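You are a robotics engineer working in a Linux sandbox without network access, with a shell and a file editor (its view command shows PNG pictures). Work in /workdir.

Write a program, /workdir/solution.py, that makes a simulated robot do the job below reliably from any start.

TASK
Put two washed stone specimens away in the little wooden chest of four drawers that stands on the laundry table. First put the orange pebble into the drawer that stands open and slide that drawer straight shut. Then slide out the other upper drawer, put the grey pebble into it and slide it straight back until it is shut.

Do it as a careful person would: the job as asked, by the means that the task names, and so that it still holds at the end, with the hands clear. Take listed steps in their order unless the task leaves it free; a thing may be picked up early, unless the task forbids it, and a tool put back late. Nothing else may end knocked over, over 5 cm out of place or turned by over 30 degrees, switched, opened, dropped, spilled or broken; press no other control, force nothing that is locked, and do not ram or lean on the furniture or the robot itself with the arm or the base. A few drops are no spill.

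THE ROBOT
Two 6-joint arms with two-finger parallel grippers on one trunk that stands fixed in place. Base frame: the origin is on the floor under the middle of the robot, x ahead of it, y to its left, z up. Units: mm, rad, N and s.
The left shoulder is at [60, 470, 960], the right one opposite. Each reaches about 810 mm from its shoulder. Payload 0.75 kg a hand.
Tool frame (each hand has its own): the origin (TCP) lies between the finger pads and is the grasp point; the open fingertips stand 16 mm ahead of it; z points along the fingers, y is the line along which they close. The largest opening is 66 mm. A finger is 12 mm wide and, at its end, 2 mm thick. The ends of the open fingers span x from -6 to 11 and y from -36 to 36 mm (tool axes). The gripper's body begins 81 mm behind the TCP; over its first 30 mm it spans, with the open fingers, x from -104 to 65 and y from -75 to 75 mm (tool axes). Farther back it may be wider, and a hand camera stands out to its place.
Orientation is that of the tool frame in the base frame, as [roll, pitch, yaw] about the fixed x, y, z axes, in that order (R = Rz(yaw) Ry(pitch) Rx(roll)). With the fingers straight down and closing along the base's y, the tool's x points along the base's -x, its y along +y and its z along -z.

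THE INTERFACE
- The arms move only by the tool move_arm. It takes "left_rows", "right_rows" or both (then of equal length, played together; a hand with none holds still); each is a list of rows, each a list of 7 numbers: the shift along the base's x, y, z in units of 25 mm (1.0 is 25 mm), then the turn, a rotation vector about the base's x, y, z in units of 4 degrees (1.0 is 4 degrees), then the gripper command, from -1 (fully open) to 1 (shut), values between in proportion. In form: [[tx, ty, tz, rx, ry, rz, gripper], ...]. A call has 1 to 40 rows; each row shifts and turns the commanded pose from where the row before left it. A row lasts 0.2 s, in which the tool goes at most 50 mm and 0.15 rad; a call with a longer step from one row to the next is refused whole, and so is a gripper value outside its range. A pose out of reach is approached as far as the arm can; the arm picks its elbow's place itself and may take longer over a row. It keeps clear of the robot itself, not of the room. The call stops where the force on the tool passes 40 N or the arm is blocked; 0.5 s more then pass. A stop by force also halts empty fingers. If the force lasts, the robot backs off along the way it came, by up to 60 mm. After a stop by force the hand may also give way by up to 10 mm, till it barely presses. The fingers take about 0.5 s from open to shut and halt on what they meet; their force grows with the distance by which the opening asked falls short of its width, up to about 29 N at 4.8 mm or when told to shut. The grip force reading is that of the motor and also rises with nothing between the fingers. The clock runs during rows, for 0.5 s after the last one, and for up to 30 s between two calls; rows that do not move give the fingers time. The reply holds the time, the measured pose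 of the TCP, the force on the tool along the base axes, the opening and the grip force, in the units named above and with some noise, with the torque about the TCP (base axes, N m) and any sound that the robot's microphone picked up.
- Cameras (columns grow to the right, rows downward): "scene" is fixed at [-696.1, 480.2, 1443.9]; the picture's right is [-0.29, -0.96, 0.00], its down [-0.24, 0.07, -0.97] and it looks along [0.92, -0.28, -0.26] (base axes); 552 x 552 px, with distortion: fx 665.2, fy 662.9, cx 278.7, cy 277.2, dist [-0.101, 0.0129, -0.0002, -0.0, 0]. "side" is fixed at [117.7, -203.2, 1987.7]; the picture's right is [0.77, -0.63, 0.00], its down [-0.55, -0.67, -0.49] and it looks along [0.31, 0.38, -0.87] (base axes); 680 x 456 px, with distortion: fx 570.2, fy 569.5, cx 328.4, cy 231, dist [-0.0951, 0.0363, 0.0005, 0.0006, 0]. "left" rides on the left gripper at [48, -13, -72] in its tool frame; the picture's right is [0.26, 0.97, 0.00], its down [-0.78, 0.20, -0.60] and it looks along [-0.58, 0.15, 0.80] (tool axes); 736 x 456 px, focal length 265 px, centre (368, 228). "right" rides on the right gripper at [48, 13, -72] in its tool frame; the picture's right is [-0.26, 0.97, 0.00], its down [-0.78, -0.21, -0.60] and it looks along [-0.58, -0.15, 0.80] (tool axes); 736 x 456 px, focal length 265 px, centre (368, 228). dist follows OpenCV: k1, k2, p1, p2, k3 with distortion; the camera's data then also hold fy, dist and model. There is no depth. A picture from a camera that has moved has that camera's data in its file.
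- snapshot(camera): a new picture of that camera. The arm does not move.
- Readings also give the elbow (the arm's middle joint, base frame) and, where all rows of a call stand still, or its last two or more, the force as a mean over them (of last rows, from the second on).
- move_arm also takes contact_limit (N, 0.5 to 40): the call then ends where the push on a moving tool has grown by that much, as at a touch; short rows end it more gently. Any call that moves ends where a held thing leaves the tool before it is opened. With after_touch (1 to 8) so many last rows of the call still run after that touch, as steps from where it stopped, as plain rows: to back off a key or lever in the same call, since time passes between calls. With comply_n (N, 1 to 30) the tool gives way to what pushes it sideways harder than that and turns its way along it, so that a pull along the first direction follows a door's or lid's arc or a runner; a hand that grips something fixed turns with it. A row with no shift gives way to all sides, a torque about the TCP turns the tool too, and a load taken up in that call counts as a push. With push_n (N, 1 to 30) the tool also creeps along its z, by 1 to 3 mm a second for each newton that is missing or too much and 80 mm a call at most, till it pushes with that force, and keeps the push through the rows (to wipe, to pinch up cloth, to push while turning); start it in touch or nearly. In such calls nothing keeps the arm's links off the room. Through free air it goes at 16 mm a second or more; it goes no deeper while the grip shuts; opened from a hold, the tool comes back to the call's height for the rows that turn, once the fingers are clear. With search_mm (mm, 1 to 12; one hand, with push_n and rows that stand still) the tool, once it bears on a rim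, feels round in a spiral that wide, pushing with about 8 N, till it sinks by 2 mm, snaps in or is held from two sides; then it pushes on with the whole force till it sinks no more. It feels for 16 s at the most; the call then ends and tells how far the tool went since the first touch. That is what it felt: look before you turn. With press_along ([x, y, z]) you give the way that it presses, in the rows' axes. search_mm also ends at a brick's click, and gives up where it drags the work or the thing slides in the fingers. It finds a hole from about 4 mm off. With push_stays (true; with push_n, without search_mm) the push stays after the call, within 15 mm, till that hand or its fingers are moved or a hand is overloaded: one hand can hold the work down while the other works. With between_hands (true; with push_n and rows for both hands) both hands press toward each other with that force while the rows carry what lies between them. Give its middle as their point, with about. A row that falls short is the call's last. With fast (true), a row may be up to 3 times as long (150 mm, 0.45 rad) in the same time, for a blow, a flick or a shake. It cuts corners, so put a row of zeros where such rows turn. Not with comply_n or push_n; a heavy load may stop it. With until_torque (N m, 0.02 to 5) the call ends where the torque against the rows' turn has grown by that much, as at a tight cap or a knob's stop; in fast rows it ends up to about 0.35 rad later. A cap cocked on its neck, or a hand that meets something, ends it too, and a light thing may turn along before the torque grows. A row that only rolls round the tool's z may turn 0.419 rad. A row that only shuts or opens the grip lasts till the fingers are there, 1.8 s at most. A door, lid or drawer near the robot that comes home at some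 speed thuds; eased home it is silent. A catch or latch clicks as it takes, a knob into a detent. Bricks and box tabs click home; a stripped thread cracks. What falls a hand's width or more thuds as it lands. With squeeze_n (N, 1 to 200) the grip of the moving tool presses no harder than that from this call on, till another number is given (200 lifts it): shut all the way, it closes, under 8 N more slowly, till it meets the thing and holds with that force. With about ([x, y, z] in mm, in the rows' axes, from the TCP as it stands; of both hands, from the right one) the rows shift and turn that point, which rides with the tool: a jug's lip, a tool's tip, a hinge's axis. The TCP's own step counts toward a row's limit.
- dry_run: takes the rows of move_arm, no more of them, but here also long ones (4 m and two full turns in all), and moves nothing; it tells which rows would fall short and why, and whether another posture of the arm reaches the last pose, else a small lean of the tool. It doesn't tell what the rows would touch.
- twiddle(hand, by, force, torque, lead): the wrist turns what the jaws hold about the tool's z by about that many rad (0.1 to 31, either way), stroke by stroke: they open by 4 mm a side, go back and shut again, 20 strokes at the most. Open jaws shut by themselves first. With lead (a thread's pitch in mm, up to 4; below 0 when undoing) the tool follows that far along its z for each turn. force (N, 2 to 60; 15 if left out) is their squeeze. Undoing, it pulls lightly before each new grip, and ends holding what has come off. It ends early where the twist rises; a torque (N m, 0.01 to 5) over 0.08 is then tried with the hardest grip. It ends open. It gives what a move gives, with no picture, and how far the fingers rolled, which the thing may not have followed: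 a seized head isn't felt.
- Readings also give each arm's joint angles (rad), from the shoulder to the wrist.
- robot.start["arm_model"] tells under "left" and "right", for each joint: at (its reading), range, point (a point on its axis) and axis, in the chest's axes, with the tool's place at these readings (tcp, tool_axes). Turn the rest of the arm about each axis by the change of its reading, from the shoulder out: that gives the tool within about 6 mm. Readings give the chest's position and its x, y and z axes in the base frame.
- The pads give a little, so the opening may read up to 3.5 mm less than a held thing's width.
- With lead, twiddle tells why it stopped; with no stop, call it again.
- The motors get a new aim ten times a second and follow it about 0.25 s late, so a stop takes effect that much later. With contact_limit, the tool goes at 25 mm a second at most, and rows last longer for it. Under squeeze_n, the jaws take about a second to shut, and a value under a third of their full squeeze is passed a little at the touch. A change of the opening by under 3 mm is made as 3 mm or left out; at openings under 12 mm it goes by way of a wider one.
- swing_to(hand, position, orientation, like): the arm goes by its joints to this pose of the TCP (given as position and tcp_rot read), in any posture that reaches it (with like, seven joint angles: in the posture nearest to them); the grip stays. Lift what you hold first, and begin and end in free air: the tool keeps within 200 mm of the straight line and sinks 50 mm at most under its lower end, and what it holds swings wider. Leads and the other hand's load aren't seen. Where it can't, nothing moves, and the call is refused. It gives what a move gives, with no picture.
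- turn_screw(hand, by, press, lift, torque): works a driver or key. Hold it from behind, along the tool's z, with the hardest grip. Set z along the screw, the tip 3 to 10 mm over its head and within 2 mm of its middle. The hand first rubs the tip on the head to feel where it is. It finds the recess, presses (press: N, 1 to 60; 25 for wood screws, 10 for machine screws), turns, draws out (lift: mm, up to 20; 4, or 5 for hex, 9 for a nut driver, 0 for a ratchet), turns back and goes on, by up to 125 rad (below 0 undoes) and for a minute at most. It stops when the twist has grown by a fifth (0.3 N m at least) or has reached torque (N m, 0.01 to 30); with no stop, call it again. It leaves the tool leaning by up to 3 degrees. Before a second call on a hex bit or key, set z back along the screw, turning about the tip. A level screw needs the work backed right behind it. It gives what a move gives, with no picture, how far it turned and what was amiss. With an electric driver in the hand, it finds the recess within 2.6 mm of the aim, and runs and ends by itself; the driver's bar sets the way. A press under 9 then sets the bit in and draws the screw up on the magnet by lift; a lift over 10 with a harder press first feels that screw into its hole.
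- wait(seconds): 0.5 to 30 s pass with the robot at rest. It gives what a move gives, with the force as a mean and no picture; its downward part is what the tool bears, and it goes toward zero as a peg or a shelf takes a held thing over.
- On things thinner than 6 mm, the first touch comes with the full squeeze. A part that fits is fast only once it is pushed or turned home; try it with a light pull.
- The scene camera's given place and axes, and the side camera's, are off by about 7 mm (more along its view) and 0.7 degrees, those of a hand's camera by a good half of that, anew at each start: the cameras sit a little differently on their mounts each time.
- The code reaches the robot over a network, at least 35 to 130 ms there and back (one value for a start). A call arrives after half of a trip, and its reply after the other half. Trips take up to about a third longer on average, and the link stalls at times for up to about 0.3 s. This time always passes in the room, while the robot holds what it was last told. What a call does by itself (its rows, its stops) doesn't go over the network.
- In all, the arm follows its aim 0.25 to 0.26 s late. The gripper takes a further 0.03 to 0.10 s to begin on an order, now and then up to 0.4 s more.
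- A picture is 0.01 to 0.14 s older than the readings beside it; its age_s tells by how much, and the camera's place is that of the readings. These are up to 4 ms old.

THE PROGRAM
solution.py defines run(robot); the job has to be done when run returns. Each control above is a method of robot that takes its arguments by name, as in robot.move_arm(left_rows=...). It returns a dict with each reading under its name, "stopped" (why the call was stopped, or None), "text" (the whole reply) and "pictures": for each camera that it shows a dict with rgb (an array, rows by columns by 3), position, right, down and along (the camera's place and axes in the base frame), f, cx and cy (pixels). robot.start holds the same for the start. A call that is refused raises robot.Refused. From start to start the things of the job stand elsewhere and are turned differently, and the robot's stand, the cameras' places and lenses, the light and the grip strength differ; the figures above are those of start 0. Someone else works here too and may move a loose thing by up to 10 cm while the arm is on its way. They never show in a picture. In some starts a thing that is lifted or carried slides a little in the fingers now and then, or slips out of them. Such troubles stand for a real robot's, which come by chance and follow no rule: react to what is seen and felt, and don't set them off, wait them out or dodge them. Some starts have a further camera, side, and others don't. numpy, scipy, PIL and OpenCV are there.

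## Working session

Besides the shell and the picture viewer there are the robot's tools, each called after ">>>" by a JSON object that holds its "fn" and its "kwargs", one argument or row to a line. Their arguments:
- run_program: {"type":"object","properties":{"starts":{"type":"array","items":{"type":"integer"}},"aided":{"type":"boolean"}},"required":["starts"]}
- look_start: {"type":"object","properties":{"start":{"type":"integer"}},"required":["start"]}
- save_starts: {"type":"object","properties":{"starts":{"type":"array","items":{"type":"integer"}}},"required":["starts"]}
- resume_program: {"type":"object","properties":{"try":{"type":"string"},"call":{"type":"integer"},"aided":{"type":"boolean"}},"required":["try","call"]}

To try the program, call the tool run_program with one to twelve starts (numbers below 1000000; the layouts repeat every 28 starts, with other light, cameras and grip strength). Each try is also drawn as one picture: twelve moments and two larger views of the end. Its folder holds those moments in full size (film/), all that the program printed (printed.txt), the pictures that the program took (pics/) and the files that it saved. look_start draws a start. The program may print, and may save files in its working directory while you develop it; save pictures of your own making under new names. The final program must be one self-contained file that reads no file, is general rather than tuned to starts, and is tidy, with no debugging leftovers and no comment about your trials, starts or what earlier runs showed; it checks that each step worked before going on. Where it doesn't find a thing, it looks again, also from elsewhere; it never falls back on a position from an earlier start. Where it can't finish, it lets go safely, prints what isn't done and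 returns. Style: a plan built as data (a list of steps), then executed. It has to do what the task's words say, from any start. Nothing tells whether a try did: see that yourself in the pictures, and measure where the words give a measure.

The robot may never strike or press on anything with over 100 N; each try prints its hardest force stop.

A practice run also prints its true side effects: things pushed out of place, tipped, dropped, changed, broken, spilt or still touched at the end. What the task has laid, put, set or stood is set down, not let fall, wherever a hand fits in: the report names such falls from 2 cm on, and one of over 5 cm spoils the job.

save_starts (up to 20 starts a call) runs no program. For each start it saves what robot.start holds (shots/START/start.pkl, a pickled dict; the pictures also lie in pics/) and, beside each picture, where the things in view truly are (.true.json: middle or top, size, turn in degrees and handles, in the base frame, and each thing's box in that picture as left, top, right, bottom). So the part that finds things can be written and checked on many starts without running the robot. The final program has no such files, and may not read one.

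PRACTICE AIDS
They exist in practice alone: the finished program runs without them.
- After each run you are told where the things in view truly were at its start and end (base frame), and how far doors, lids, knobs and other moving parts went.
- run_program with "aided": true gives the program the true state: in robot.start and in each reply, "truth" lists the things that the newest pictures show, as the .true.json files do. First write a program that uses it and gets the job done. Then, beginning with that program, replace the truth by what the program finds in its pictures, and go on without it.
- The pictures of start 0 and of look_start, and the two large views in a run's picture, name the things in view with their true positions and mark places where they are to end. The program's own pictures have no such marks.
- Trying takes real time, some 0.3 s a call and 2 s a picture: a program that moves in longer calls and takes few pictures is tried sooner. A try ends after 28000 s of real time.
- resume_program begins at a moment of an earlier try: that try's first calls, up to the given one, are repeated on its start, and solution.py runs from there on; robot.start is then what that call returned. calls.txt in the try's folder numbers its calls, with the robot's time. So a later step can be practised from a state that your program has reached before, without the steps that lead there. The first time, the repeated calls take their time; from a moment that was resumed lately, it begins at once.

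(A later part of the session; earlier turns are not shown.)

View /workdir/dev/out.png

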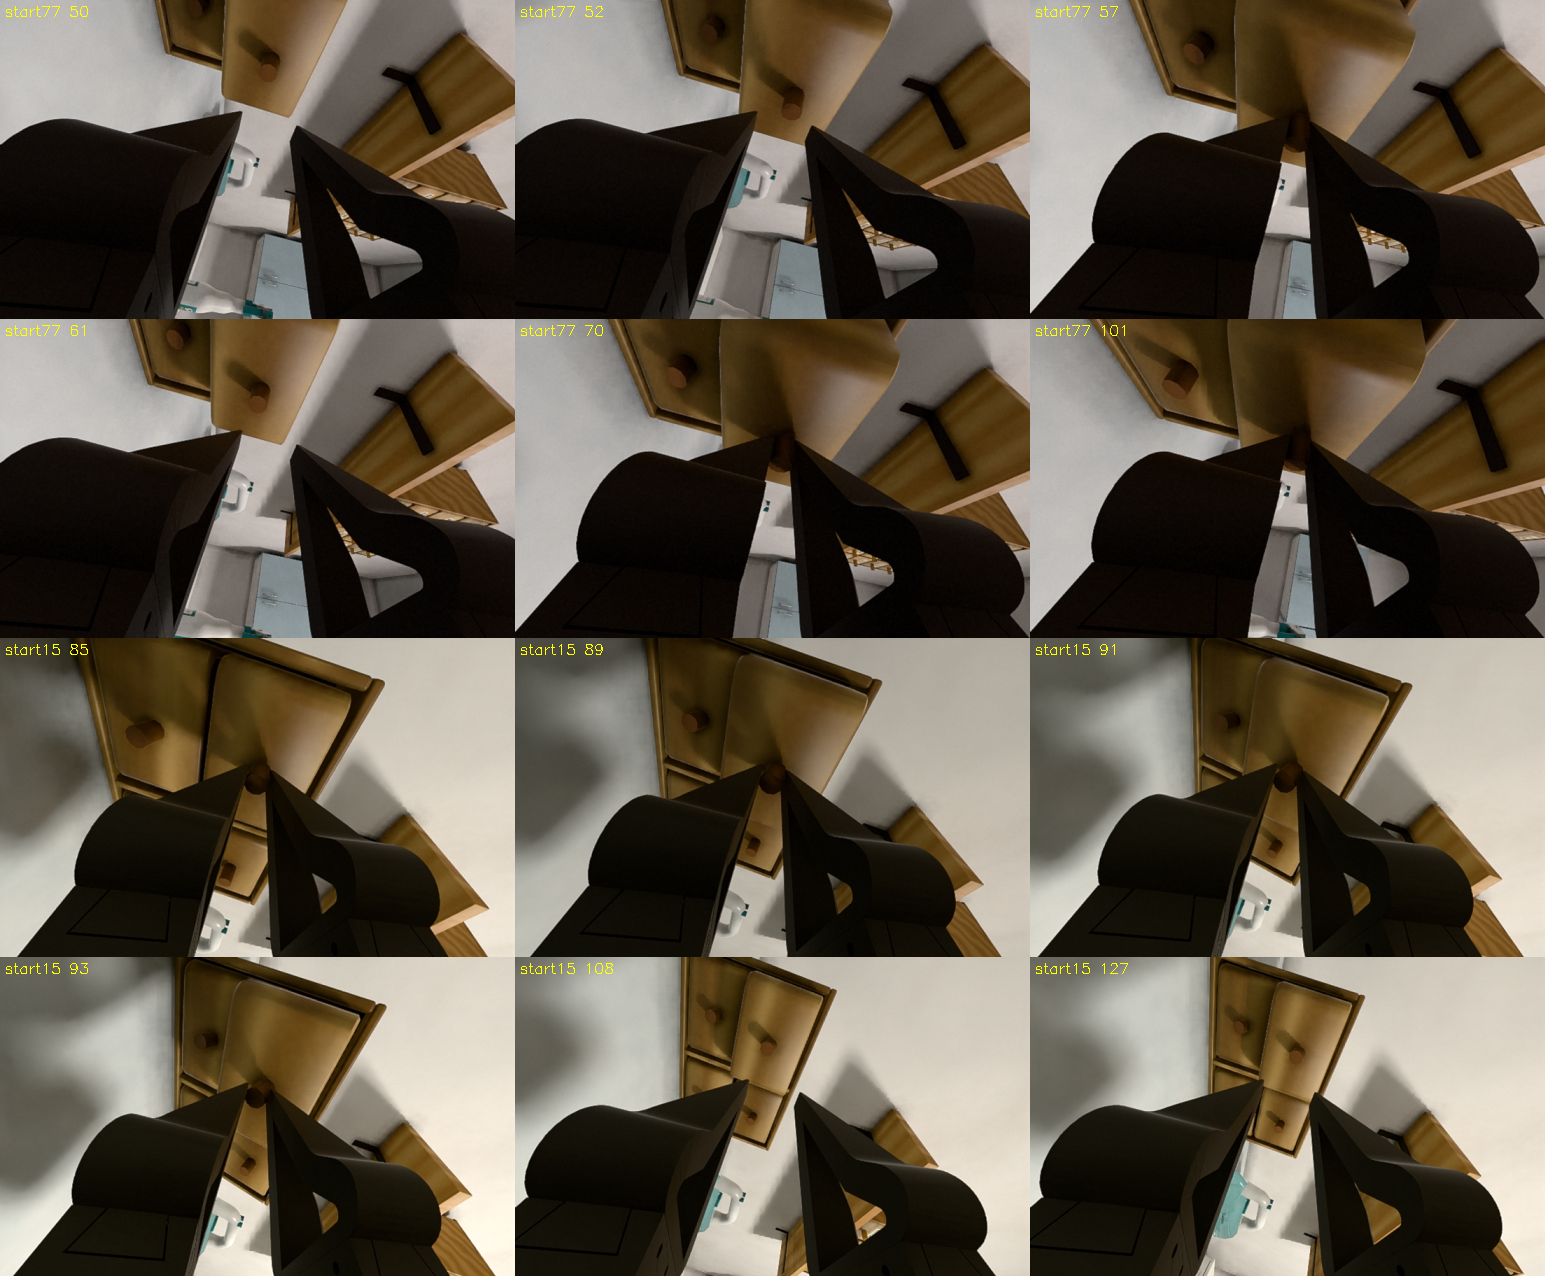

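```bash
cd /workdir/runs && for s in 69 9 18 19 10 20; do echo == $s; sed -n '/> slide_out/,/< slide_out/p' 013_start$s/trace.txt | grep "track_drawer\|touch\|open_to left 0" | sed 's/=> None//; s/track_drawer  left//; s/follow left touch//' | cut -c1-130 | head -26; done
```

```text
== 69
[133   240s]   -  0 [ 603.1  233.6 1010.8]  chest [608.4 179.1 899.8] yaw -4.3 o [ 0.4 -0.2] lean 16
[135   244s]   - open_to left 0  lag [-1.1  0.5 -0.4  0.1 -0.1  0. ] w 12.1 F [-10.8, 4.2, 0.8] q2 1.83
[136   247s]   -  lag [ -2.2   0.2 -15.8   0.1   1.6   0.2] w 11.8 F [16.3, -6.3, 1.9] q2 1.87
[137   247s]   -  0 [ 595.1  233.9 1011. ]  chest [608.1 179.1 899.9] yaw -4.4 o [ 7.4 -0.3] lean 16
[138   250s]   -  lag [ -2.7   0.  -15.4   0.1   1.8   0.1] w 11.8 F [16.0, -6.6, 1.5] q2 1.93
[139   250s]   -  0 [ 578.8  235.4 1010.6]  chest [607.9 179.5 899.9] yaw -4.4 o [23.9 -0.3] lean 16
[140   253s]   -  lag [ -2.3   0.1 -15.4   0.1   1.9  -0.1] w 11.8 F [16.4, -6.6, 2.1] q2 1.99
[141   253s]   -  0 [ 561.4  236.7 1010.7]  chest [608.2 179.3 899.8] yaw -4.4 o [41.5 -0.3] lean 16
[142   256s]   -  lag [ -2.    0.1 -14.4   0.1   1.9  -0.1] w 11.9 F [15.8, -6.5, 2.1] q2 2.05
[143   256s]   -  0 [ 544.7  237.9 1009.6]  chest [605.4 179.8 899.8] yaw -4.8 o [51.5 -0.2] lean 16
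[144   258s]   -  lag [ -2.9  -0.7 -14.2   0.2   1.9  -0.3] w 12.0 F [16.1, -5.4, 1.8] q2 2.07
[145   258s]   -  0 [ 539.1  239.2 1009.4]  chest [600.9 181.5 899.8] yaw -4.7 o [52.  -0.2] lean 16
[146   261s]   -  lag [ -3.   -0.7 -19.3   0.3   2.4  -0.6] w 12.5 F [12.4, -4.5, 5.6] q2 2.10
[147   261s]   -  0 [ 533.3  239.8 1005.6]  chest [600.8 182.3 899.8] yaw -5.8 o [52.4 -0.2] lean 25
[148   262s]   -  lag [ -2.5  -0.8 -15.2   0.3   1.9  -0.5] w 13.1 F [12.7, -6.2, 2.4] q2 2.12
[149   262s]   !  0 [ 527.1  240.2 1001.5] Trouble('the chest was lost from sight')
[150   265s]   -  lag [-0.8  1.3  0.3 -0.1 -0.2  0. ] w 11.5 F [5.1, -1.0, -8.3] q2 2.10
[153   269s]   -  0 [ 527.1  240.2 1011.2]  chest [592.7 183.4 899.8] yaw -2.1 o [56.1 -0.2] lean 25
[158   274s]   -  0 [ 529.6  239.2 1010.8]  chest [593.  183.8 899.8] yaw -1.4 o [53.6 -0.2] lean 25
[160   278s]   - open_to left 0  lag [-0.5  0.2 -0.7 -0.1  0.1 -0. ] w 12.0 F [-9.1, 5.8, 2.4] q2 2.06
[161   280s]   -  lag [-1.3 -0.  -2.4  0.   0.2  0. ] w 11.9 F [-9.1, 4.5, 1.7] q2 2.05
[164   284s]   -  0 [ 531.5  238.9 1010.9]  chest [594.  184.1 899.8] yaw -1.7 o [54.3 -0.2] lean 25
== 9
[ 66   125s]   -  0 [ 614.7  175.7 1012. ]  chest [624.7 122.2 901.1] yaw 0.7 o [ 0.5 -0.2] lean 16
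[ 72   134s]   - open_to left 0  lag [ 0.9  1.  -2.1  0.1  0.3 -0. ] w 11.2 F [14.1, -9.3, 1.1] q2 1.56
[ 73   137s]   -  lag [ -0.7   1.  -15.2   0.3   1.7   0.6] w 11.2 F [18.7, -11.7, 1.4] q2 1.61
[ 74   137s]   -  0 [ 605.1  174.6 1011.6]  chest [623.5 122.1 901.1] yaw 0.9 o [ 5.8 -0.2] lean 16
[ 75   139s]   -  lag [ -1.1   0.7 -15.1   0.2   1.8   0.6] w 11.2 F [16.8, -10.4, 1.0] q2 1.67
[ 76   139s]   -  0 [ 588.2  174.7 1011.6]  chest [623.5 122.3 901.2] yaw 0.9 o [22.5 -0.2] lean 16
[ 77   142s]   -  lag [ -1.3   0.6 -15.1   0.2   1.6   0.6] w 11.2 F [16.8, -10.5, 1.0] q2 1.73
[ 78   142s]   -  0 [ 570.6  174.6 1011.5]  chest [623.9 122.6 901.2] yaw 0.8 o [40.7 -0.2] lean 16
[ 79   145s]   -  lag [ -1.7  -0.3 -12.9   0.4   1.4   0.4] w 11.6 F [16.8, -11.2, 0.2] q2 1.78
[ 80   145s]   -  0 [ 553.6  175.3 1009.2]  chest [617.  124.5 901.1] yaw 0.7 o [42.7 -0.2] lean 16
[ 81   148s]   -  lag [ -1.8  -0.5 -17.1   0.5   2.    0.2] w 11.7 F [13.1, -9.8, 2.3] q2 1.81
[ 82   148s]   -  0 [ 546.1  175.5 1004.6]  chest [616.3 125.1 901.1] yaw 0.1 o [45.3 -0.2] lean 25
[ 83   151s]   -  lag [-1.  -0.4 -7.9  0.3  1.   0.1] w 12.6 F [13.6, -10.1, 0.0] q2 1.85
[ 84   151s]   !  0 [532.5 175.2 995.1] Trouble('the chest was lost from sight')
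[ 85   153s]   -  lag [ 0.8 -0.   0.2 -0.1 -0.2  0.3] w 10.5 F [2.2, -5.2, -1.9] q2 1.84
[ 88   157s]   -  0 [ 532.5  175.2 1012.3]  chest [599.4 129.5 901.1] yaw 3.8 o [53.4 -0.2] lean 25
[ 93   162s]   -  0 [ 535.5  178.1 1012.1]  chest [600.4 129.6 901.1] yaw 6.1 o [47.  -0.2] lean 25
[ 95   167s]   - open_to left 0  lag [-1.   0.2  0.2 -0.2 -0.1  0.3] w 12.1 F [-6.0, 7.3, 1.2] q2 1.75
[ 96   170s]   -  lag [ -2.4  -0.  -22.    0.5   2.5   0.1] w 11.9 F [12.0, -9.2, 4.5] q2 1.78
[ 97   170s]   -  0 [ 535.4  176.5 1009.6]  chest [598.9 130.3 901.1] yaw 5.9 o [41.7 -0.2] lean 25
[ 98   172s]   -  lag [ -1.8  -0.2 -12.5   0.2   1.5   0. ] w 13.3 F [13.8, -10.2, -0.6] q2 1.82
[ 99   172s]   !  0 [518.6 174.9 999.8] Trouble('the chest was lost from sight')
[100   175s]   -  lag [-0.7 -0.3 -0.3  0.  -0.1 -0.3] w 11.1 F [5.0, -4.4, -5.9] q2 1.80
[103   179s]   -  0 [ 518.6  174.9 1012.4]  chest [588.4 132.  901. ] yaw 8.2 o [51.  -0.2] lean 25
[108   184s]   -  0 [ 520.9  176.7 1012. ]  chest [588.7 132.4 901. ] yaw 8.3 o [50.6 -0.1] lean 25
[111   189s]   - open_to left 0  lag [-0.3  0.1 -0.2 -0.1  0.1  0.2] w 11.7 F [-7.5, 7.0, 1.7] q2 1.77
== 18
[114   214s]   -  0 [ 568.8  229.3 1011.5]  chest [578.2 175.4 900.4] yaw 0.0 o [ 0.5 -0.1] lean 16
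[117   219s]   - open_to left 0  lag [-0.1  0.  -0.8 -0.2  0.   0.1] w 12.2 F [-8.6, 5.0, 2.0] q2 1.89
[118   222s]   -  lag [ -0.2  -0.4 -15.9   0.7   1.8  -0. ] w 11.9 F [16.5, -8.9, 2.6] q2 1.94
[119   222s]   -  0 [ 558.7  229.5 1011.6]  chest [577.9 175.6 900.4] yaw 0.1 o [ 8.8 -0.1] lean 16
[120   224s]   -  lag [ -0.9  -0.4 -15.8   0.8   1.9   0.1] w 11.8 F [15.3, -8.6, 2.3] q2 1.99
[121   224s]   -  0 [ 543.   229.4 1011.6]  chest [577.9 175.7 900.4] yaw 0.1 o [24.3 -0.1] lean 16
[122   227s]   -  lag [ -2.2  -0.2 -15.8   0.9   2.    0.1] w 11.8 F [15.3, -7.4, 2.8] q2 2.03
[123   227s]   -  0 [ 527.4  229.3 1011.6]  chest [577.4 175.5 900.4] yaw 0.1 o [32.3 -0.1] lean 16
[124   230s]   -  lag [ -3.3  -0.1 -15.9   1.1   1.8   0.1] w 11.8 F [15.0, -7.0, 2.1] q2 2.07
[125   230s]   -  0 [ 515.7  229.1 1011.6]  chest [578.  175.4 900.3] yaw 0.1 o [51.6 -0.1] lean 16
[126   232s]   -  lag [ -2.2  -0.4 -13.4   0.8   1.6   0.2] w 12.3 F [14.4, -8.1, 1.9] q2 2.09
[127   232s]   -  0 [ 508.2  229.5 1009.1]  chest [575.4 175.7 900.3] yaw -1.0 o [49.5 -0.1] lean 16
[128   234s]   -  lag [-2.3 -0.3 -8.3  0.7  1.1  0.2] w 13.0 F [13.9, -9.1, -0.2] q2 2.12
[129   234s]   !  0 [ 499.8  229.4 1003.9] Trouble('the chest was lost from sight')
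[130   236s]   -  lag [ 0.5 -1.2  0.   0.  -0.1 -0. ] w 11.7 F [-0.4, -1.4, -7.1] q2 2.11
[133   241s]   -  0 [ 499.8  229.4 1011.5]  chest [568.  178.4 900.3] yaw 1.5 o [55.  -0.1] lean 16
[138   246s]   -  0 [ 502.1  230.3 1011.3]  chest [568.  178.2 900.3] yaw 1.5 o [55.1 -0. ] lean 16
[140   250s]   - open_to left 0  lag [-1.2 -0.3 -1.1  0.1  0.3 -0. ] w 12.1 F [-10.1, 10.9, 2.0] q2 2.08
[141   251s]   -  lag [-0.8  0.  -2.  -0.1  0.3 -0.3] w 12.0 F [-10.5, 11.1, 3.2] q2 2.07
[144   255s]   -  0 [ 503.1  230.6 1011.3]  chest [568.3 178.1 900.3] yaw 1.6 o [53.3 -0. ] lean 16
== 19
[100   166s]   -  0 [ 613.9  170.9 1011. ]  chest [623.5 117.1 900. ] yaw -0.1 o [ 0.7 -0.4] lean 16
[102   170s]   - open_to left 0  lag [ 0.1  0.4  0.4  0.  -0.2  0.2] w 11.9 F [-11.3, 8.6, -0.4] q2 1.56
[103   172s]   -  lag [  0.1   0.  -14.7   0.    1.6   0.4] w 11.5 F [17.1, -11.8, 2.7] q2 1.61
[104   172s]   -  0 [ 603.6  170.8 1010.1]  chest [623.3 117.5 900. ] yaw -0.0 o [ 8.8 -0.5] lean 16
[105   175s]   -  lag [ -0.3  -0.1 -14.7   0.4   1.8   0.5] w 11.5 F [17.0, -11.7, 2.6] q2 1.67
[106   175s]   -  0 [ 587.7  170.9 1010.1]  chest [622.9 117.6 900.1] yaw -0.1 o [24.3 -0.5] lean 16
[107   178s]   -  lag [ -2.3  -0.4 -14.6   0.4   1.8   0.5] w 11.5 F [16.0, -12.3, 1.8] q2 1.72
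[108   178s]   -  0 [ 572.8  171.2 1009.9]  chest [622.9 117.5 900.1] yaw -0.0 o [39.1 -0.5] lean 16
[109   180s]   -  lag [ -2.8  -0.4 -14.5   0.4   1.8   0.5] w 11.5 F [17.1, -11.1, 2.0] q2 1.75
[110   180s]   -  0 [ 563.9  171.3 1009.9]  chest [622.7 117.5 900.1] yaw -0.1 o [39.2 -0.5] lean 16
[111   182s]   -  lag [ -3.3  -0.3 -13.4   0.2   1.9   0.4] w 11.5 F [16.8, -11.1, 0.5] q2 1.78
[112   182s]   -  0 [ 555.   171.1 1008.8]  chest [622.  117.9 900.1] yaw -0.9 o [52.5 -0.5] lean 16
[113   184s]   -  lag [ -3.1  -0.5 -10.2   0.3   1.6   0.5] w 11.9 F [16.0, -11.7, -0.4] q2 1.80
[114   184s]   -  0 [ 549.3  171.4 1005.5]  chest [617.1 118.3 900. ] yaw -1.8 o [51.4 -0.5] lean 16
[115   187s]   -  lag [ -2.   -0.5 -13.7   0.4   1.5   0.4] w 12.2 F [13.7, -11.2, 1.1] q2 1.83
[116   187s]   !  0 [ 541.5  171.4 1000. ] Trouble('the chest was lost from sight')
[117   189s]   -  lag [-1.8 -2.   1.1  0.2  0.1  0. ] w 10.5 F [-0.1, -0.1, -7.9] q2 1.82
[120   193s]   -  0 [ 541.5  171.4 1011.3]  chest [613.8 120.7 900. ] yaw 0.6 o [55.5 -0.5] lean 25
[125   197s]   -  0 [ 548.3  173.6 1011. ]  chest [614.4 120.9 900. ] yaw 1.0 o [55.3 -0.5] lean 25
[127   201s]   - open_to left 0  lag [-0.9  0.3 -0.7 -0.3 -0.   0.1] w 11.9 F [-10.6, 11.6, 0.1] q2 1.77
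[128   202s]   -  lag [-0.2 -0.  -1.  -0.   0.1  0. ] w 11.9 F [-10.7, 11.0, 1.7] q2 1.77
[131   207s]   -  0 [ 549.4  173.2 1011. ]  chest [613.9 120.9 900. ] yaw 1.0 o [55.6 -0.4] lean 25
== 10
[ 68   124s]   -  0 [ 559.   168.4 1010.9]  chest [568.7 114.6 900. ] yaw 0.4 o [0.2 0.3] lean 16
[ 72   130s]   - open_to left 0  lag [-1.2  0.3 -0.3  0.   0.1  0.1] w 12.0 F [-8.7, 9.4, 1.3] q2 1.73
[ 73   133s]   -  lag [ -3.1   0.  -15.1   0.1   1.9   0.5] w 11.5 F [15.4, -12.6, 1.8] q2 1.77
[ 74   133s]   -  0 [ 552.   168.1 1010.4]  chest [568.5 114.8 900. ] yaw 0.4 o [5.6 0.3] lean 16
[ 75   136s]   -  lag [ -2.3  -0.1 -15.    0.2   2.    0.3] w 11.5 F [14.5, -11.1, 2.7] q2 1.82
[ 76   136s]   -  0 [ 533.8  168.1 1010.3]  chest [568.5 114.7 900.1] yaw 0.4 o [24.2  0.3] lean 16
[ 77   139s]   -  lag [ -2.4  -0.2 -15.    0.7   1.5   0.6] w 11.8 F [14.6, -11.4, 2.4] q2 1.87
[ 78   139s]   -  0 [ 516.9  168.  1010.3]  chest [568.2 114.8 900.1] yaw 0.5 o [39.4  0.3] lean 16
[ 79   141s]   -  lag [ -2.6   0.  -15.2   0.8   1.5   0.5] w 11.8 F [14.8, -12.9, 3.3] q2 1.89
[ 80   141s]   -  0 [ 507.9  167.7 1010.4]  chest [568.3 114.9 900.1] yaw 0.5 o [50.1  0.3] lean 16
[ 81   143s]   -  lag [ -2.2  -0.2 -13.3   0.6   1.3   0.4] w 12.0 F [14.1, -12.2, 0.9] q2 1.92
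[ 82   143s]   -  0 [ 499.6  167.9 1008.5]  chest [566.8 115.  900. ] yaw -0.6 o [51.5  0.3] lean 16
[ 83   145s]   -  lag [-1.8 -0.7 -9.9  0.5  1.   0.3] w 12.5 F [15.1, -12.6, -0.3] q2 1.93
[ 84   145s]   -  0 [ 492.7  168.4 1005. ]  chest [561.  115.6 900. ] yaw -1.1 o [50.4  0.3] lean 16
[ 85   148s]   -  lag [ -2.2  -0.8 -14.6   0.8   1.6   0.3] w 12.5 F [11.4, -10.5, 2.5] q2 1.96
[ 86   148s]   !  0 [ 485.5  168.4 1000.8] Trouble('the chest was lost from sight')
[ 87   150s]   -  lag [-1.  -1.4  0.6 -0.1 -0.  -0.1] w 11.0 F [0.7, 0.5, -6.9] q2 1.95
[ 90   154s]   -  0 [ 485.5  168.4 1011.2]  chest [555.5 118.4 900. ] yaw 1.9 o [54.9  0.3] lean 25
[ 95   158s]   -  0 [ 489.5  170.  1011. ]  chest [555.9 118.6 900. ] yaw 1.9 o [55.   0.4] lean 25
[ 99   165s]   - open_to left 0  lag [-0.7 -0.5 -1.4 -0.2  0.6  0. ] w 11.8 F [10.0, -13.1, 0.0] q2 1.91
[100   166s]   -  lag [ 0.2 -0.2 -0.8 -0.2  0.1 -0.2] w 11.8 F [-1.5, 2.9, 5.6] q2 1.91
[103   170s]   -  0 [ 490.2  170.6 1011.1]  chest [555.  118.9 900. ] yaw 2.0 o [54.4  0.4] lean 25
== 20
[ 70   131s]   -  0 [ 559.1  122.1 1011.4]  chest [568.6  68.2 900.4] yaw 0.1 o [0.6 0.9] lean 16
[ 73   136s]   - open_to left 0  lag [-0.4  0.3 -1.7  0.   0.3  0.2] w 11.6 F [-10.2, 10.8, 1.6] q2 1.56
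[ 74   139s]   -  lag [ -3.4  -0.1 -16.7   0.7   1.7   0.3] w 11.6 F [16.4, -16.8, 4.0] q2 1.60
[ 75   139s]   -  0 [ 552.2  122.  1012.4]  chest [568.3  68.5 900.4] yaw 0.1 o [6.1 0.9] lean 16
[ 76   142s]   -  lag [ -3.1  -0.2 -16.8   0.5   1.7   0.2] w 11.6 F [16.5, -15.7, 4.0] q2 1.65
[ 77   142s]   -  0 [ 534.6  122.1 1012.5]  chest [568.2  68.4 900.4] yaw 0.1 o [23.7  0.9] lean 16
[ 78   144s]   -  lag [ -1.3  -0.5 -13.2   0.4   1.4   0. ] w 12.2 F [13.6, -16.7, 1.4] q2 1.70
[ 79   144s]   -  0 [ 515.6  122.4 1008.9]  chest [566.4  69.3 900.4] yaw -0.1 o [42.1  0.9] lean 16
[ 80   147s]   -  lag [-1.5 -1.  -6.1  0.2  0.7  0. ] w 12.2 F [13.3, -14.0, 0.3] q2 1.75
[ 81   147s]   -  0 [ 499.9  122.8 1001.7]  chest [567.1  70.  900.4] yaw -0.4 o [52.2  0.9] lean 16
[ 83   151s]   -  lag [ -2.7   2.6 -13.9   0.6   1.    0.5] w 0.0 F [-2.1, 0.7, -9.3] q2 1.74
[ 86   155s]   !  0 [ 491.1  123.1 1011.4] Trouble('the chest was lost from sight')
[ 91   159s]   -  0 [ 505.7  124.2 1011.3]  chest [570.6  71.  900.3] yaw -0.2 o [50.1  0.8] lean 16
[ 97   168s]   - open_to left 0  lag [-0.3  0.7 -3.2  0.5  0.2 -0. ] w 0.0 F [-2.6, 1.5, -6.3] q2 1.71
[ 98   169s]   -  lag [-0.7  1.2 -2.3  0.   0.3  0.1] w 0.0 F [-7.8, 11.0, 1.5] q2 1.71
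[101   173s]   -  0 [ 511.4  124.2 1011.4]  chest [570.7  70.9 900.3] yaw -0.1 o [45.4  0.8] lean 16
[106   177s]   -  0 [ 516.   124.9 1011.3]  chest [570.4  70.9 900.4] yaw -0.2 o [39.3  0.7] lean 16
[110   184s]   - open_to left 0  lag [-1.1  0.7 -2.   0.5  0.1  0. ] w 10.4 F [-6.4, 7.8, 1.9] q2 1.68
[111   187s]   -  lag [  0.    0.4 -13.    0.5   1.4   0.7] w 10.4 F [12.5, -13.1, 3.3] q2 1.74
[112   187s]   -  0 [ 512.4  124.3 1008.7]  chest [570.9  71.6 900.4] yaw -0.3 o [49.1  0.7] lean 16
[114   190s]   -  lag [ -0.6   1.6 -13.4   1.2   1.    0.3] w 0.0 F [-1.8, 1.7, -10.2] q2 1.75
[117   194s]   -  0 [ 502.   126.6 1011.4]  chest [572.5  71.9 900.4] yaw -0.1 o [52.3  0.7] lean 16
[122   198s]   -  0 [ 510.9  125.8 1011.4]  chest [572.3  71.7 900.4] yaw -0.2 o [47.7  0.7] lean 16
[127   206s]   - open_to left 0  lag [-0.2  0.9 -1.  -0.1  0.1  0.2] w 0.0 F [1.7, -2.8, -7.0] q2 1.71
[128   207s]   -  lag [ 0.9  1.6 -1.3  0.1  0.1  0.1] w 0.0 F [-6.4, 7.3, 0.6] q2 1.71
[131   211s]   -  0 [ 515.2  124.8 1011.4]  chest [572.6  71.8 900.4] yaw -0.2 o [43.1  0.7] lean 16
```

```bash
cd /workdir; grep -n "def plan_press" -A32 dev/src_012/80_planning.py; grep -n "def steady\|def press\|def held_down\|def steadied" -A40 dev/src_012/90_job.py | head -130
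```

```text
164:def plan_press(arm, drawer):
165-    """A pose with a bent elbow that has the fingertips on the chest's top, away from a drawer, or None."""
166-    options = []
167-    for x, y, tilt in product((35, 25, 15), (55, 70, 85, 95), np.radians(range(30, 76, 5))):
168-        spot = arm.estimate.chest.outer([x, -y * SIDES[arm.hand], CHEST_HEIGHT])
169-        pose = holding(PRESSING_TIP, spot, aim(tilt, arm.bearing(spot)))
170-        if DRAWER_Y[drawer] * SIDES[arm.hand] > 0 and arm.reaches(pose, pose.shifted(20 * UP)):
171-            stretch = max(0, 1.0 - arm.joints(pose)[2])
172-            options.append((3 * stretch + tilt + (y - x) / 80, pose))
173-    return min(options, key=lambda option: option[0])[1] if options else None
174-
175-
```

```bash
cd /workdir
grep -n "PRESSING\|plan_press" dev/src_012/*.py dev/src_010/*.py | head; grep -n "plan_press" -B8 -A60 dev/src_012/90_job.py | sed -n 1,150p
```

```text
dev/src_012/80_planning.py:5:PRESSING_TIP = np.array([11.0, 0.0, FINGERTIP])
dev/src_012/80_planning.py:164:def plan_press(arm, drawer):
dev/src_012/80_planning.py:169:        pose = holding(PRESSING_TIP, spot, aim(tilt, arm.bearing(spot)))
dev/src_012/90_job.py:332:        pose = plan_press(helper, drawer)
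dev/src_012/90_job.py:387:            if plan_press(self.other(arm), drawer):
dev/src_010/80_planning.py:5:PRESSING_TIP = np.array([11.0, 0.0, FINGERTIP])
dev/src_010/80_planning.py:150:def plan_press(arm, chest):
dev/src_010/80_planning.py:155:        pose = holding(PRESSING_TIP, spot, aim(tilt, arm.bearing(spot)))
dev/src_010/90_job.py:268:        pose = plan_press(helper, self.estimate.chest)
324-                if not self.track_drawer(arm, drawer, arm.pose.outer(KNOB_HOLD)):
325-                    raise Trouble("the chest was lost from sight")
326-        return abs(goal - self.estimate.openings[drawer]) < DRAWER_TOLERANCE
327-
328-    @contextmanager
329-    def chest_held(self, helper, drawer, depth):
330-        """Have a hand press on the chest's top by aiming so far below it."""
331-        self.engage(helper)
332:        pose = plan_press(helper, drawer)
333-        if pose is None:
334-            raise Trouble("the other hand cannot steady the chest")
335-        above = backed(pose, 25).shifted(30 * UP)
336-        helper.set_opening(30)
337-        self.travel(helper, above)
338-        try:
339-            helper.glide(pose.shifted(14 * UP), pose.shifted(3 * UP), step=5)
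340-            helper.send(line(helper.command, helper.command.shifted(-depth * UP), 4))
341-            yield
342-        finally:
343-            helper.back_out([pose, pose.shifted(15 * UP), above])
344-
345-    # The steps
346-
347-    def survey_chest(self):
348-        self.find_chest(self.scout, ONE_DRAWER_OPEN)
349-        first = int(np.argmax(self.estimate.openings))
350-        self.drawers, self.home = {"open": first, "other": 1 - first}, self.estimate.chest
351-
352-    def stow(self, pebble, which):
353-        drawer = self.drawers[which]
354-        typical = Stone(PEBBLE_HOLD, np.diag([pebble.width, pebble.width, pebble.height]) ** 2 / 4)
355-        falls = {arm: plan_descent(arm, typical, drawer)[0] for arm in self.arms}
356-        placers = sorted((arm for arm in self.arms if falls[arm] < FALL_LIMIT), key=falls.get)
357-        if not placers:
358-            raise Trouble("no hand gets far enough into the drawer")
359-        arm = self.pick(pebble, self.find_pebble(pebble), placers)
360-        if arm not in placers:
361-            self.move_aside(arm, pebble, placers)
362-            arm = self.pick(pebble, self.find_pebble(pebble), placers)
363-        self.lower_into(arm, drawer)
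364-        if not self.lies_in(arm, pebble, drawer):
365-            raise Trouble(f"the {pebble.name} is not seen in the drawer")
366-
367-    def make_room(self, pebble, which):
368-        """Move a pebble aside if no hand would get at it with that drawer out."""
369-        drawer, sighting = self.drawers[which], self.find_pebble(pebble)
370-        knob = self.estimate.chest.outer(knob_middle(drawer, DRAWER_TRAVEL + DRAG_LIMIT / 2))
371-        opened = self.estimate.slid(drawer, DRAWER_TRAVEL, knob)
372-        if not any(plan_grasp(arm, sighting.stone, opened) for arm in self.arms):
373-            arm = self.pick(pebble, sighting, self.arms)
374-            self.move_aside(arm, pebble, [arm])
375-
376-    def shut(self, which):
377-        drawer = self.drawers[which]
378-        for lean in (18, 26, 34):
379-            if self.slide(*self.knob_arm(drawer), drawer, 0, lean):
380-                return
381-        raise Trouble("the drawer does not shut")
382-
383-    def slide_out(self, which):
384-        drawer = self.drawers[which]
385-        for depth in (40, 50, 60):
386-            arm, axes = self.knob_arm(drawer)
387:            if plan_press(self.other(arm), drawer):
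388-                with self.chest_held(self.other(arm), drawer, depth):
389-                    out = self.slide(arm, axes, drawer, DRAWER_TRAVEL, 8)
390-            elif np.linalg.norm(self.estimate.chest.p - self.home.p) < DRAG_LIMIT:
391-                out = self.slide(arm, axes, drawer, DRAWER_TRAVEL, depth / 2)
392-            else:
393-                break
394-            if out:
395-                return
396-        raise Trouble("the drawer does not slide out")
397-
398-    def rest(self):
399-        for arm in self.arms:
400-            self.park(arm)
401-
402-    def recover(self):
403-        """After a failed step: take hold of the arms again, and lay a held pebble back where it lay."""
404-        for arm in self.arms:
405-            if not arm.parked:
406-                arm.align()
407-            if arm.load:
408-                self.set_down(arm, arm.taken_at)
409-
410-
411-PLAN = [
412-    ("find the chest and its open drawer", Job.survey_chest, ()),
413-    ("put the orange pebble into the open drawer", Job.stow, (ORANGE, "open")),
414-    ("slide that drawer shut", Job.shut, ("open",)),
415-    ("see that the grey pebble is out of the other drawer's way", Job.make_room, (GREY, "other")),
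416-    ("slide out the other upper drawer", Job.slide_out, ("other",)),
417-    ("put the grey pebble into it", Job.stow, (GREY, "other")),
418-    ("slide it shut", Job.shut, ("other",)),
419-    ("take the hands clear", Job.rest, ()),
420-]
421-ATTEMPTS = 5
422-
423-
424-def run(robot):
425-    job = Job(robot)
426-    for index, (name, step, arguments) in enumerate(PLAN):
427-        for _ in range(ATTEMPTS):
428-            try:
429-                step(job, *arguments)
430-                break
431-            except (Trouble, robot.Refused) as trouble:
432-                print(f"{name}: {trouble}")
433-            with suppress(Trouble, robot.Refused):
434-                job.recover()
435-        else:
436-            with suppress(Trouble, robot.Refused):
437-                job.rest()
438-            print("Not done: " + "; ".join(entry[0] for entry in PLAN[index:-1]))
439-            return
440-    print("Done: both pebbles are in their drawers, and the drawers are shut.")
```

```bash
cd /workdir/runs && for s in 011_start71 011_start62 010_start0 010_start1 010_start4 010_start6; do echo == $s; sed -n '/> slide_out/,/< slide_out/p' $s/trace.txt | grep -v absorb | cut -c1-170 | head -22; done; cat /workdir/dev/lay.py
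```

```text
== 011_start71
[ 72   150s] > slide_out  other
[ 72   150s]  - plan_press right 0 => pose[ 593.8   -7.3 1066. ]t65 
[ 73   156s]  - plan_press right 0 => pose[ 593.8   -7.3 1066. ]t65 
[ 76   168s]  > slide  left arr 0 55.0 8
[ 78   175s]   - check_chest  left => None chest [566.4  69.1 899.7] yaw -0.0 o [-0.3 -0.1]
[ 80   177s]   - check_chest  left => None chest [566.4  69.  899.6] yaw 0.0 o [-0.3 -0.2]
[ 82   180s]   - open_to left 0 => None lag [ 0.3 -0.2  0.6  0.2 -0.5  0.2] w 11.0 F [-10.4, 8.0, 0.8] q2 1.35
[ 83   183s]   - follow left touch lag [-2.1 -0.6 -7.2  0.5  1.1  0.3] w 11.0 F [14.9, -14.0, 2.1] q2 1.44
[ 84   183s]   - track_drawer  left 0 [ 539.9  123.2 1010. ] => True chest [566.   69.1 899.6] yaw -0.0 o [19.1 -0.2]
[ 85   185s]   - follow left touch lag [-2.2 -0.7 -7.1  0.5  1.2  0.2] w 11.0 F [13.9, -15.1, 1.9] q2 1.51
[ 86   185s]   - track_drawer  left 0 [ 520.6  123.3 1009.9] => True chest [566.1  69.1 899.5] yaw 0.1 o [35.9 -0.2]
[ 87   187s]   - follow left touch lag [-2.  -0.5 -7.   0.5  1.   0.4] w 11.0 F [9.7, -11.0, -0.5] q2 1.54
[ 88   187s]   - track_drawer  left 0 [ 509.2  123.2 1009.8] => True chest [566.1  69.1 899.5] yaw -0.0 o [47.1 -0.2]
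[ 89   189s]   - follow left touch lag [-4.3 -0.8 -6.7  0.4  1.   0.4] w 11.0 F [19.5, -19.3, 0.8] q2 1.57
[ 90   189s]   - track_drawer  left 0 [ 500.6  123.4 1009.5] => True chest [565.5  69.3 899.4] yaw -0.1 o [55.  -0.1]
[ 91   191s]   - follow left touch lag [-0.2 -0.  -0.3  0.2  0.1  0.2] w 11.0 F [4.6, -7.1, -5.8] q2 1.57
[ 92   192s]   - open_to left 34.0 => None lag [-0.5 -0.3 -0.9  0.2  0.2  0. ] w 34.0 F [4.0, -7.7, -3.5] q2 1.57
[ 94   195s]   - track_drawer  left 0 [ 500.8  123.3 1009.7] => True chest [566.1  68.8 899.4] yaw 0.0 o [55.6 -0.2]
[ 94   195s]  < slide  left arr 0 55.0 8 => True chest [566.1  68.8 899.4] yaw 0.0 o [55.6 -0.2]
[ 95   198s] < slide_out  other => None chest [566.1  68.8 899.4] yaw 0.0 o [55.6 -0.2]
== 011_start62
[ 67   124s] > slide_out  other
[ 67   124s]  - plan_press right 0 => pose[ 590.3   74.7 1064.2]t75 
[ 75   142s]  - plan_press right 0 => pose[ 586.6   69.2 1064.5]t75 
[ 78   152s]  > slide  left arr 0 55.0 8
[ 80   158s]   - check_chest  left => None chest [577.7 172.5 900.2] yaw 1.6 o [-0.4 -0.1]
[ 82   160s]   - check_chest  left => None chest [577.7 172.4 900.2] yaw 1.6 o [-0.4 -0.2]
[ 84   163s]   - open_to left 0 => None lag [-0.1  0.1 -0.2 -0.1 -0.1  0. ] w 11.0 F [-13.2, 7.8, -0.2] q2 1.65
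[ 85   166s]   - follow left touch lag [-2.4 -0.1 -7.9 -0.   0.8  0.4] w 11.0 F [17.6, -7.9, 2.5] q2 1.73
[ 86   166s]   - track_drawer  left 0 [ 550.   225.4 1011.2] => True chest [577.2 172.8 900.2] yaw 1.4 o [18.3 -0.3]
[ 87   168s]   - follow left touch lag [-1.8 -0.5 -7.8  0.1  0.8  0.3] w 11.0 F [15.4, -10.5, 3.4] q2 1.80
[ 88   168s]   - track_drawer  left 0 [ 529.5  225.2 1011.1] => True chest [577.6 172.6 900.1] yaw 1.6 o [37.3 -0.3]
[ 89   170s]   - follow left touch lag [-3.4 -0.6 -7.2  0.1  1.1  0.3] w 11.0 F [17.9, -11.6, 1.9] q2 1.86
[ 90   170s]   - track_drawer  left 0 [ 510.5  224.7 1010.5] => True chest [576.5 172.2 900. ] yaw 1.6 o [55.9 -0.3]
[ 91   171s]   - follow left touch lag [ 0.3  0.4 -0.7  0.2 -0.1 -0.1] w 11.0 F [2.3, 0.4, -9.5] q2 1.86
[ 92   173s]   - open_to left 34.0 => None lag [-0.7  1.3 -2.9  0.3  0.   0.1] w 34.1 F [-0.7, -0.5, -7.3] q2 1.85
[ 94   176s]   - track_drawer  left 0 [ 510.1  224.3 1011.1] => True chest [576.9 172.5 900. ] yaw 2.0 o [55.2 -0.3]
[ 94   176s]  < slide  left arr 0 55.0 8 => True chest [576.9 172.5 900. ] yaw 2.0 o [55.2 -0.3]
[ 95   178s] < slide_out  other => None chest [576.9 172.5 900. ] yaw 2.0 o [55.2 -0.3]
== 010_start0
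[ 84   140s] > slide_out  other
[ 92   159s]  - plan_press right pose[585.9 106.5 901.1]t180 => pose[ 598.4   15.2 1066.5]t70 
[ 95   169s]  > slide  left arr 0 60.0 8
[ 97   176s]   - check_chest  left => None chest [585.9 106.2 901.2] yaw 4.1 o [-0.3  0.1]
[ 99   178s]   - check_chest  left => None chest [585.9 106.3 901.2] yaw 4.1 o [-0.3  0. ]
[105   186s]   - open_to left 0 => None lag [ 0.9 -1.4  2.6 -0.  -0.5 -0.1] w 11.2 F [16.6, -15.9, 0.1] q2 1.40
[106   189s]   - follow left touch lag [-1.4 -1.4 -5.1  0.1  0.9 -0. ] w 11.2 F [17.8, -13.9, 1.2] q2 1.48
[107   189s]   - track_drawer  left 0 [ 554.3  159.2 1009.5] => True chest [584.9 107.1 901.2] yaw 3.6 o [18.1 -0. ]
[108   191s]   - follow left touch lag [-1.8 -1.6 -5.1  0.2  0.8 -0. ] w 11.2 F [16.2, -13.7, 1.5] q2 1.54
[109   191s]   - track_drawer  left 0 [ 534.6  157.9 1009.4] => True chest [585.2 107.  901.2] yaw 4.0 o [37. -0.]
[110   194s]   - follow left touch lag [-3.  -1.5 -4.9  0.2  0.9 -0.2] w 11.2 F [18.1, -16.1, 0.9] q2 1.60
[111   194s]   - track_drawer  left 0 [ 515.8  156.5 1009.2] => True chest [584.  106.8 901.2] yaw 4.2 o [54.5 -0.1]
[112   195s]   - follow left touch lag [ 0.4  0.3 -0.2  0.1 -0.2  0. ] w 11.2 F [-1.2, 2.1, -5.2] q2 1.60
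[113   197s]   - open_to left 34.0 => None lag [-0.4  0.1 -2.1  0.5  0.3 -0.3] w 33.8 F [2.3, -3.6, -4.5] q2 1.60
[115   199s]   - track_drawer  left 0 [ 515.3  156.2 1009.4] => True chest [584.2 106.9 901.3] yaw 4.5 o [55.3 -0.1]
[115   199s]  < slide  left arr 0 60.0 8 => None chest [584.2 106.9 901.3] yaw 4.5 o [55.3 -0.1]
[116   202s] < slide_out  other => None chest [584.2 106.9 901.3] yaw 4.5 o [55.3 -0.1]
== 010_start1
[ 53    94s] > slide_out  other
[ 54   101s]  - follow left free lag [ 1.9  0.4  1.6 -0.7 -0.1 -0.5] w 65.6 F [7.3, -4.5, 11.1] q2 1.41
[ 61   114s]  - plan_press right pose[578.   68.9 900.7]t180 => pose[ 595.4    6.8 1066.1]t70 
[ 64   124s]  > slide  left arr 0 60.0 8
[ 66   130s]   - check_chest  left => None chest [578.   68.6 900.6] yaw 0.9 o [-0.4 -0.5]
[ 68   132s]   - check_chest  left => None chest [578.1  68.8 900.7] yaw 0.8 o [-0.4 -0.4]
[ 74   140s]   - open_to left 0 => None lag [-1.1  0.2 -1.7  0.   0.3  0.2] w 11.2 F [10.4, -12.0, -0.2] q2 1.31
[ 75   143s]   - follow left touch lag [-2.4 -0.2 -9.7  0.8  1.2  0.2] w 11.2 F [16.3, -14.4, 1.4] q2 1.40
[ 76   143s]   - track_drawer  left 0 [ 550.5  122.2 1013.6] => True chest [579.   68.9 900.7] yaw 1.2 o [17.4 -0.4]
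[ 77   145s]   - follow left touch lag [-2.1 -0.  -9.6  0.8  1.2  0.1] w 11.2 F [15.5, -13.6, 0.6] q2 1.47
[ 78   145s]   - track_drawer  left 0 [ 530.1  121.8 1013.5] => False chest [579.   68.9 900.7] yaw 1.2 o [17.4 -0.4]
[ 79   148s]   - follow left touch lag [-4.4 -0.2 -8.7  0.6  1.5  0.1] w 11.2 F [21.8, -17.9, 0.4] q2 1.53
[ 80   148s]   - track_drawer  left 0 [ 512.3  121.7 1012.7] => True chest [577.6  69.3 900.6] yaw 0.5 o [55.2 -0.5]
[ 81   150s]   - follow left touch lag [-0.6  0.2 -0.7  0.5 -0.2 -0.2] w 11.2 F [5.1, -6.4, 0.3] q2 1.53
[ 82   151s]   - open_to left 34.0 => None lag [-1.6  0.3 -2.2  0.7  0.2 -0.2] w 34.0 F [6.9, -10.7, -3.3] q2 1.53
[ 84   154s]   - track_drawer  left 0 [ 512.9  121.4 1013.3] => True chest [577.9  68.9 900.6] yaw 1.1 o [55.1 -0.5]
[ 84   154s]  < slide  left arr 0 60.0 8 => None chest [577.9  68.9 900.6] yaw 1.1 o [55.1 -0.5]
[ 85   156s] < slide_out  other => None chest [577.9  68.9 900.6] yaw 1.1 o [55.1 -0.5]
== 010_start4
[ 74   127s] > slide_out  other
[ 77   142s]  - follow right free lag [-0.6 -2.7  2.8  0.2 -0.2  0.2] w 66.0 F [-15.9, -22.7, -11.2] q2 0.63
[ 79   145s]  - follow right free lag [-0.3  0.8  2.3  0.1 -0.2 -0.1] w 66.0 F [-6.9, -23.3, -11.7] q2 0.56
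[ 82   147s]  - plan_press right pose[577.8 166.8 899.9]t180 => pose[ 586.    73.1 1064.3]t75 
[ 84   154s]  - follow right free lag [-0.4  0.8  2.4  0.2  0.  -0.2] w 30.0 F [16.2, 17.9, -0.3] q2 0.73
[ 85   156s]  > slide  left arr 0 60.0 8
[ 87   162s]   - check_chest  left => None chest [577.6 166.6 899.9] yaw 1.4 o [-0.4 -0.2]
[ 89   164s]   - check_chest  left => None chest [577.4 166.6 899.9] yaw 1.4 o [-0.4 -0.2]
[ 92   169s]   - open_to left 0 => None lag [-0.9 -0.   0.2  0.1 -0.1 -0.3] w 10.9 F [-8.9, 8.6, 0.0] q2 1.63
[ 93   172s]   - follow left touch lag [-2.1 -0.2 -7.4  0.2  1.  -0. ] w 10.9 F [17.3, -9.6, 2.2] q2 1.72
[ 94   172s]   - track_drawer  left 0 [ 549.   219.8 1010.5] => True chest [577.2 166.6 899.9] yaw 1.4 o [20.7 -0.2]
[ 95   174s]   - follow left touch lag [-1.7  0.1 -6.9  0.1  0.8 -0.2] w 10.9 F [16.1, -8.9, 1.4] q2 1.78
[ 96   174s]   - track_drawer  left 0 [ 528.5  219.1 1010. ] => True chest [577.  166.4 899.8] yaw 1.8 o [38.1 -0.2]
[ 97   176s]   - follow left touch lag [-2.5 -0.1 -5.2  0.1  0.8 -0.1] w 10.9 F [16.5, -9.8, 1.6] q2 1.84
[ 98   176s]   - track_drawer  left 0 [ 509.2  218.8 1008.2] => True chest [574.8 166.2 899.8] yaw 1.8 o [56.3 -0.2]
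[ 99   178s]   - follow left touch lag [-0.2 -0.  -0.8  0.2  0.2 -0.1] w 10.9 F [7.0, -8.6, -7.1] q2 1.84
[100   180s]   - open_to left 34.0 => None lag [-0.5 -0.4 -1.7  0.3  0.3 -0.1] w 34.0 F [4.7, -6.4, -3.5] q2 1.84
[102   182s]   - track_drawer  left 0 [ 509.5  218.8 1009. ] => True chest [577.  166.4 899.8] yaw 1.7 o [55.3 -0.2]
[102   182s]  < slide  left arr 0 60.0 8 => None chest [577.  166.4 899.8] yaw 1.7 o [55.3 -0.2]
[103   185s] < slide_out  other => None chest [577.  166.4 899.8] yaw 1.7 o [55.3 -0.2]
== 010_start6
[ 54    99s] > slide_out  other
[ 62   119s]  - plan_press right pose[587.  172.5 899.1]t180 => None 
[ 62   119s] ! slide_out  other Trouble('the other hand cannot steady the chest')
[ 63   120s] > slide_out  other
[ 64   126s]  - plan_press right pose[587.  172.5 899.1]t180 => None 
[ 64   126s] ! slide_out  other Trouble('the other hand cannot steady the chest')
[ 64   126s] > slide_out  other
[ 64   126s]  - plan_press right pose[587.  172.5 899.1]t180 => None 
[ 64   126s] ! slide_out  other Trouble('the other hand cannot steady the chest')
[ 64   126s] > slide_out  other
[ 64   126s]  - plan_press right pose[587.  172.5 899.1]t180 => None 
[ 64   126s] ! slide_out  other Trouble('the other hand cannot steady the chest')
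[ 64   126s] > slide_out  other
[ 64   126s]  - plan_press right pose[587.  172.5 899.1]t180 => None 
[ 64   126s] ! slide_out  other Trouble('the other hand cannot steady the chest')
from dv import *
def layout(s):
    t=truth(s);sp=t['spray bottle']['centre'] if 'spray bottle' in t else [x for k,x in t.items() if k.startswith('spray')][-1]['centre']
    ch=np.array([sp[0]+263-42.5,min(x['centre'][1] for k,x in t.items() if k.startswith('spray'))+560])
    def stone(k):
        x=t[k];R=rotation(UP*np.radians(x['yaw']));return Stone(np.array(x['centre']),R@np.diag(np.array(x['size'])/2)**2@R.T)
    return ch,stone('agate pebble'),stone('granite pebble')
def world(s):
    class R: start=load(s)
    E=Estimate();arms={h:Arm(R,h,E) for h in SIDES};ch,a,g=layout(s);E.put_chest(*ch,0);return E,arms,a,g
tilt=lambda P:np.degrees(np.arccos(-P.R[2,2]))
def f(s):
    E,arms,a,g=world(s);out=f'{s:2d} {E.chest.p[:2].round()}'
    for st,dr in((a,1),(g,0)):
        E.put_drawer(dr,55);E.put_drawer(1-dr,0);out+=f' | {st.centre[:2]}'
        for h,A in list(arms.items())[:1+dr]:
            P=plan_grasp(A,st,E);L=st.inside(P) if P else Stone(pebble_hold(20),np.diag([18.5,16,10])**2)
            out+=f' {h[0]}:'+(f'g{tilt(P):2.0f}' if P else 'g--')+f' f{plan_descent(A,L,dr)[0]:2.0f}'
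    out+=' drag'+''.join('+' if plan_grasp(arms['left'],g,E.slid(0,55,E.chest.outer(knob_middle(0,55+d)))) else '-' for d in(20,40))
    return out+' knob '+' '.join(str(None if (k:=plan_knob(arms['left'],d,.15)) is None else round(np.degrees(np.arctan2(k[1,2],k[0,2])))) for d in(0,1))
if __name__=='__main__':
  from multiprocessing import Pool
  with Pool(2) as p:
    for l in p.map(f,(1,4,5,7,9,11,12,13,15,18,19,20,21,24)): print(l)
```

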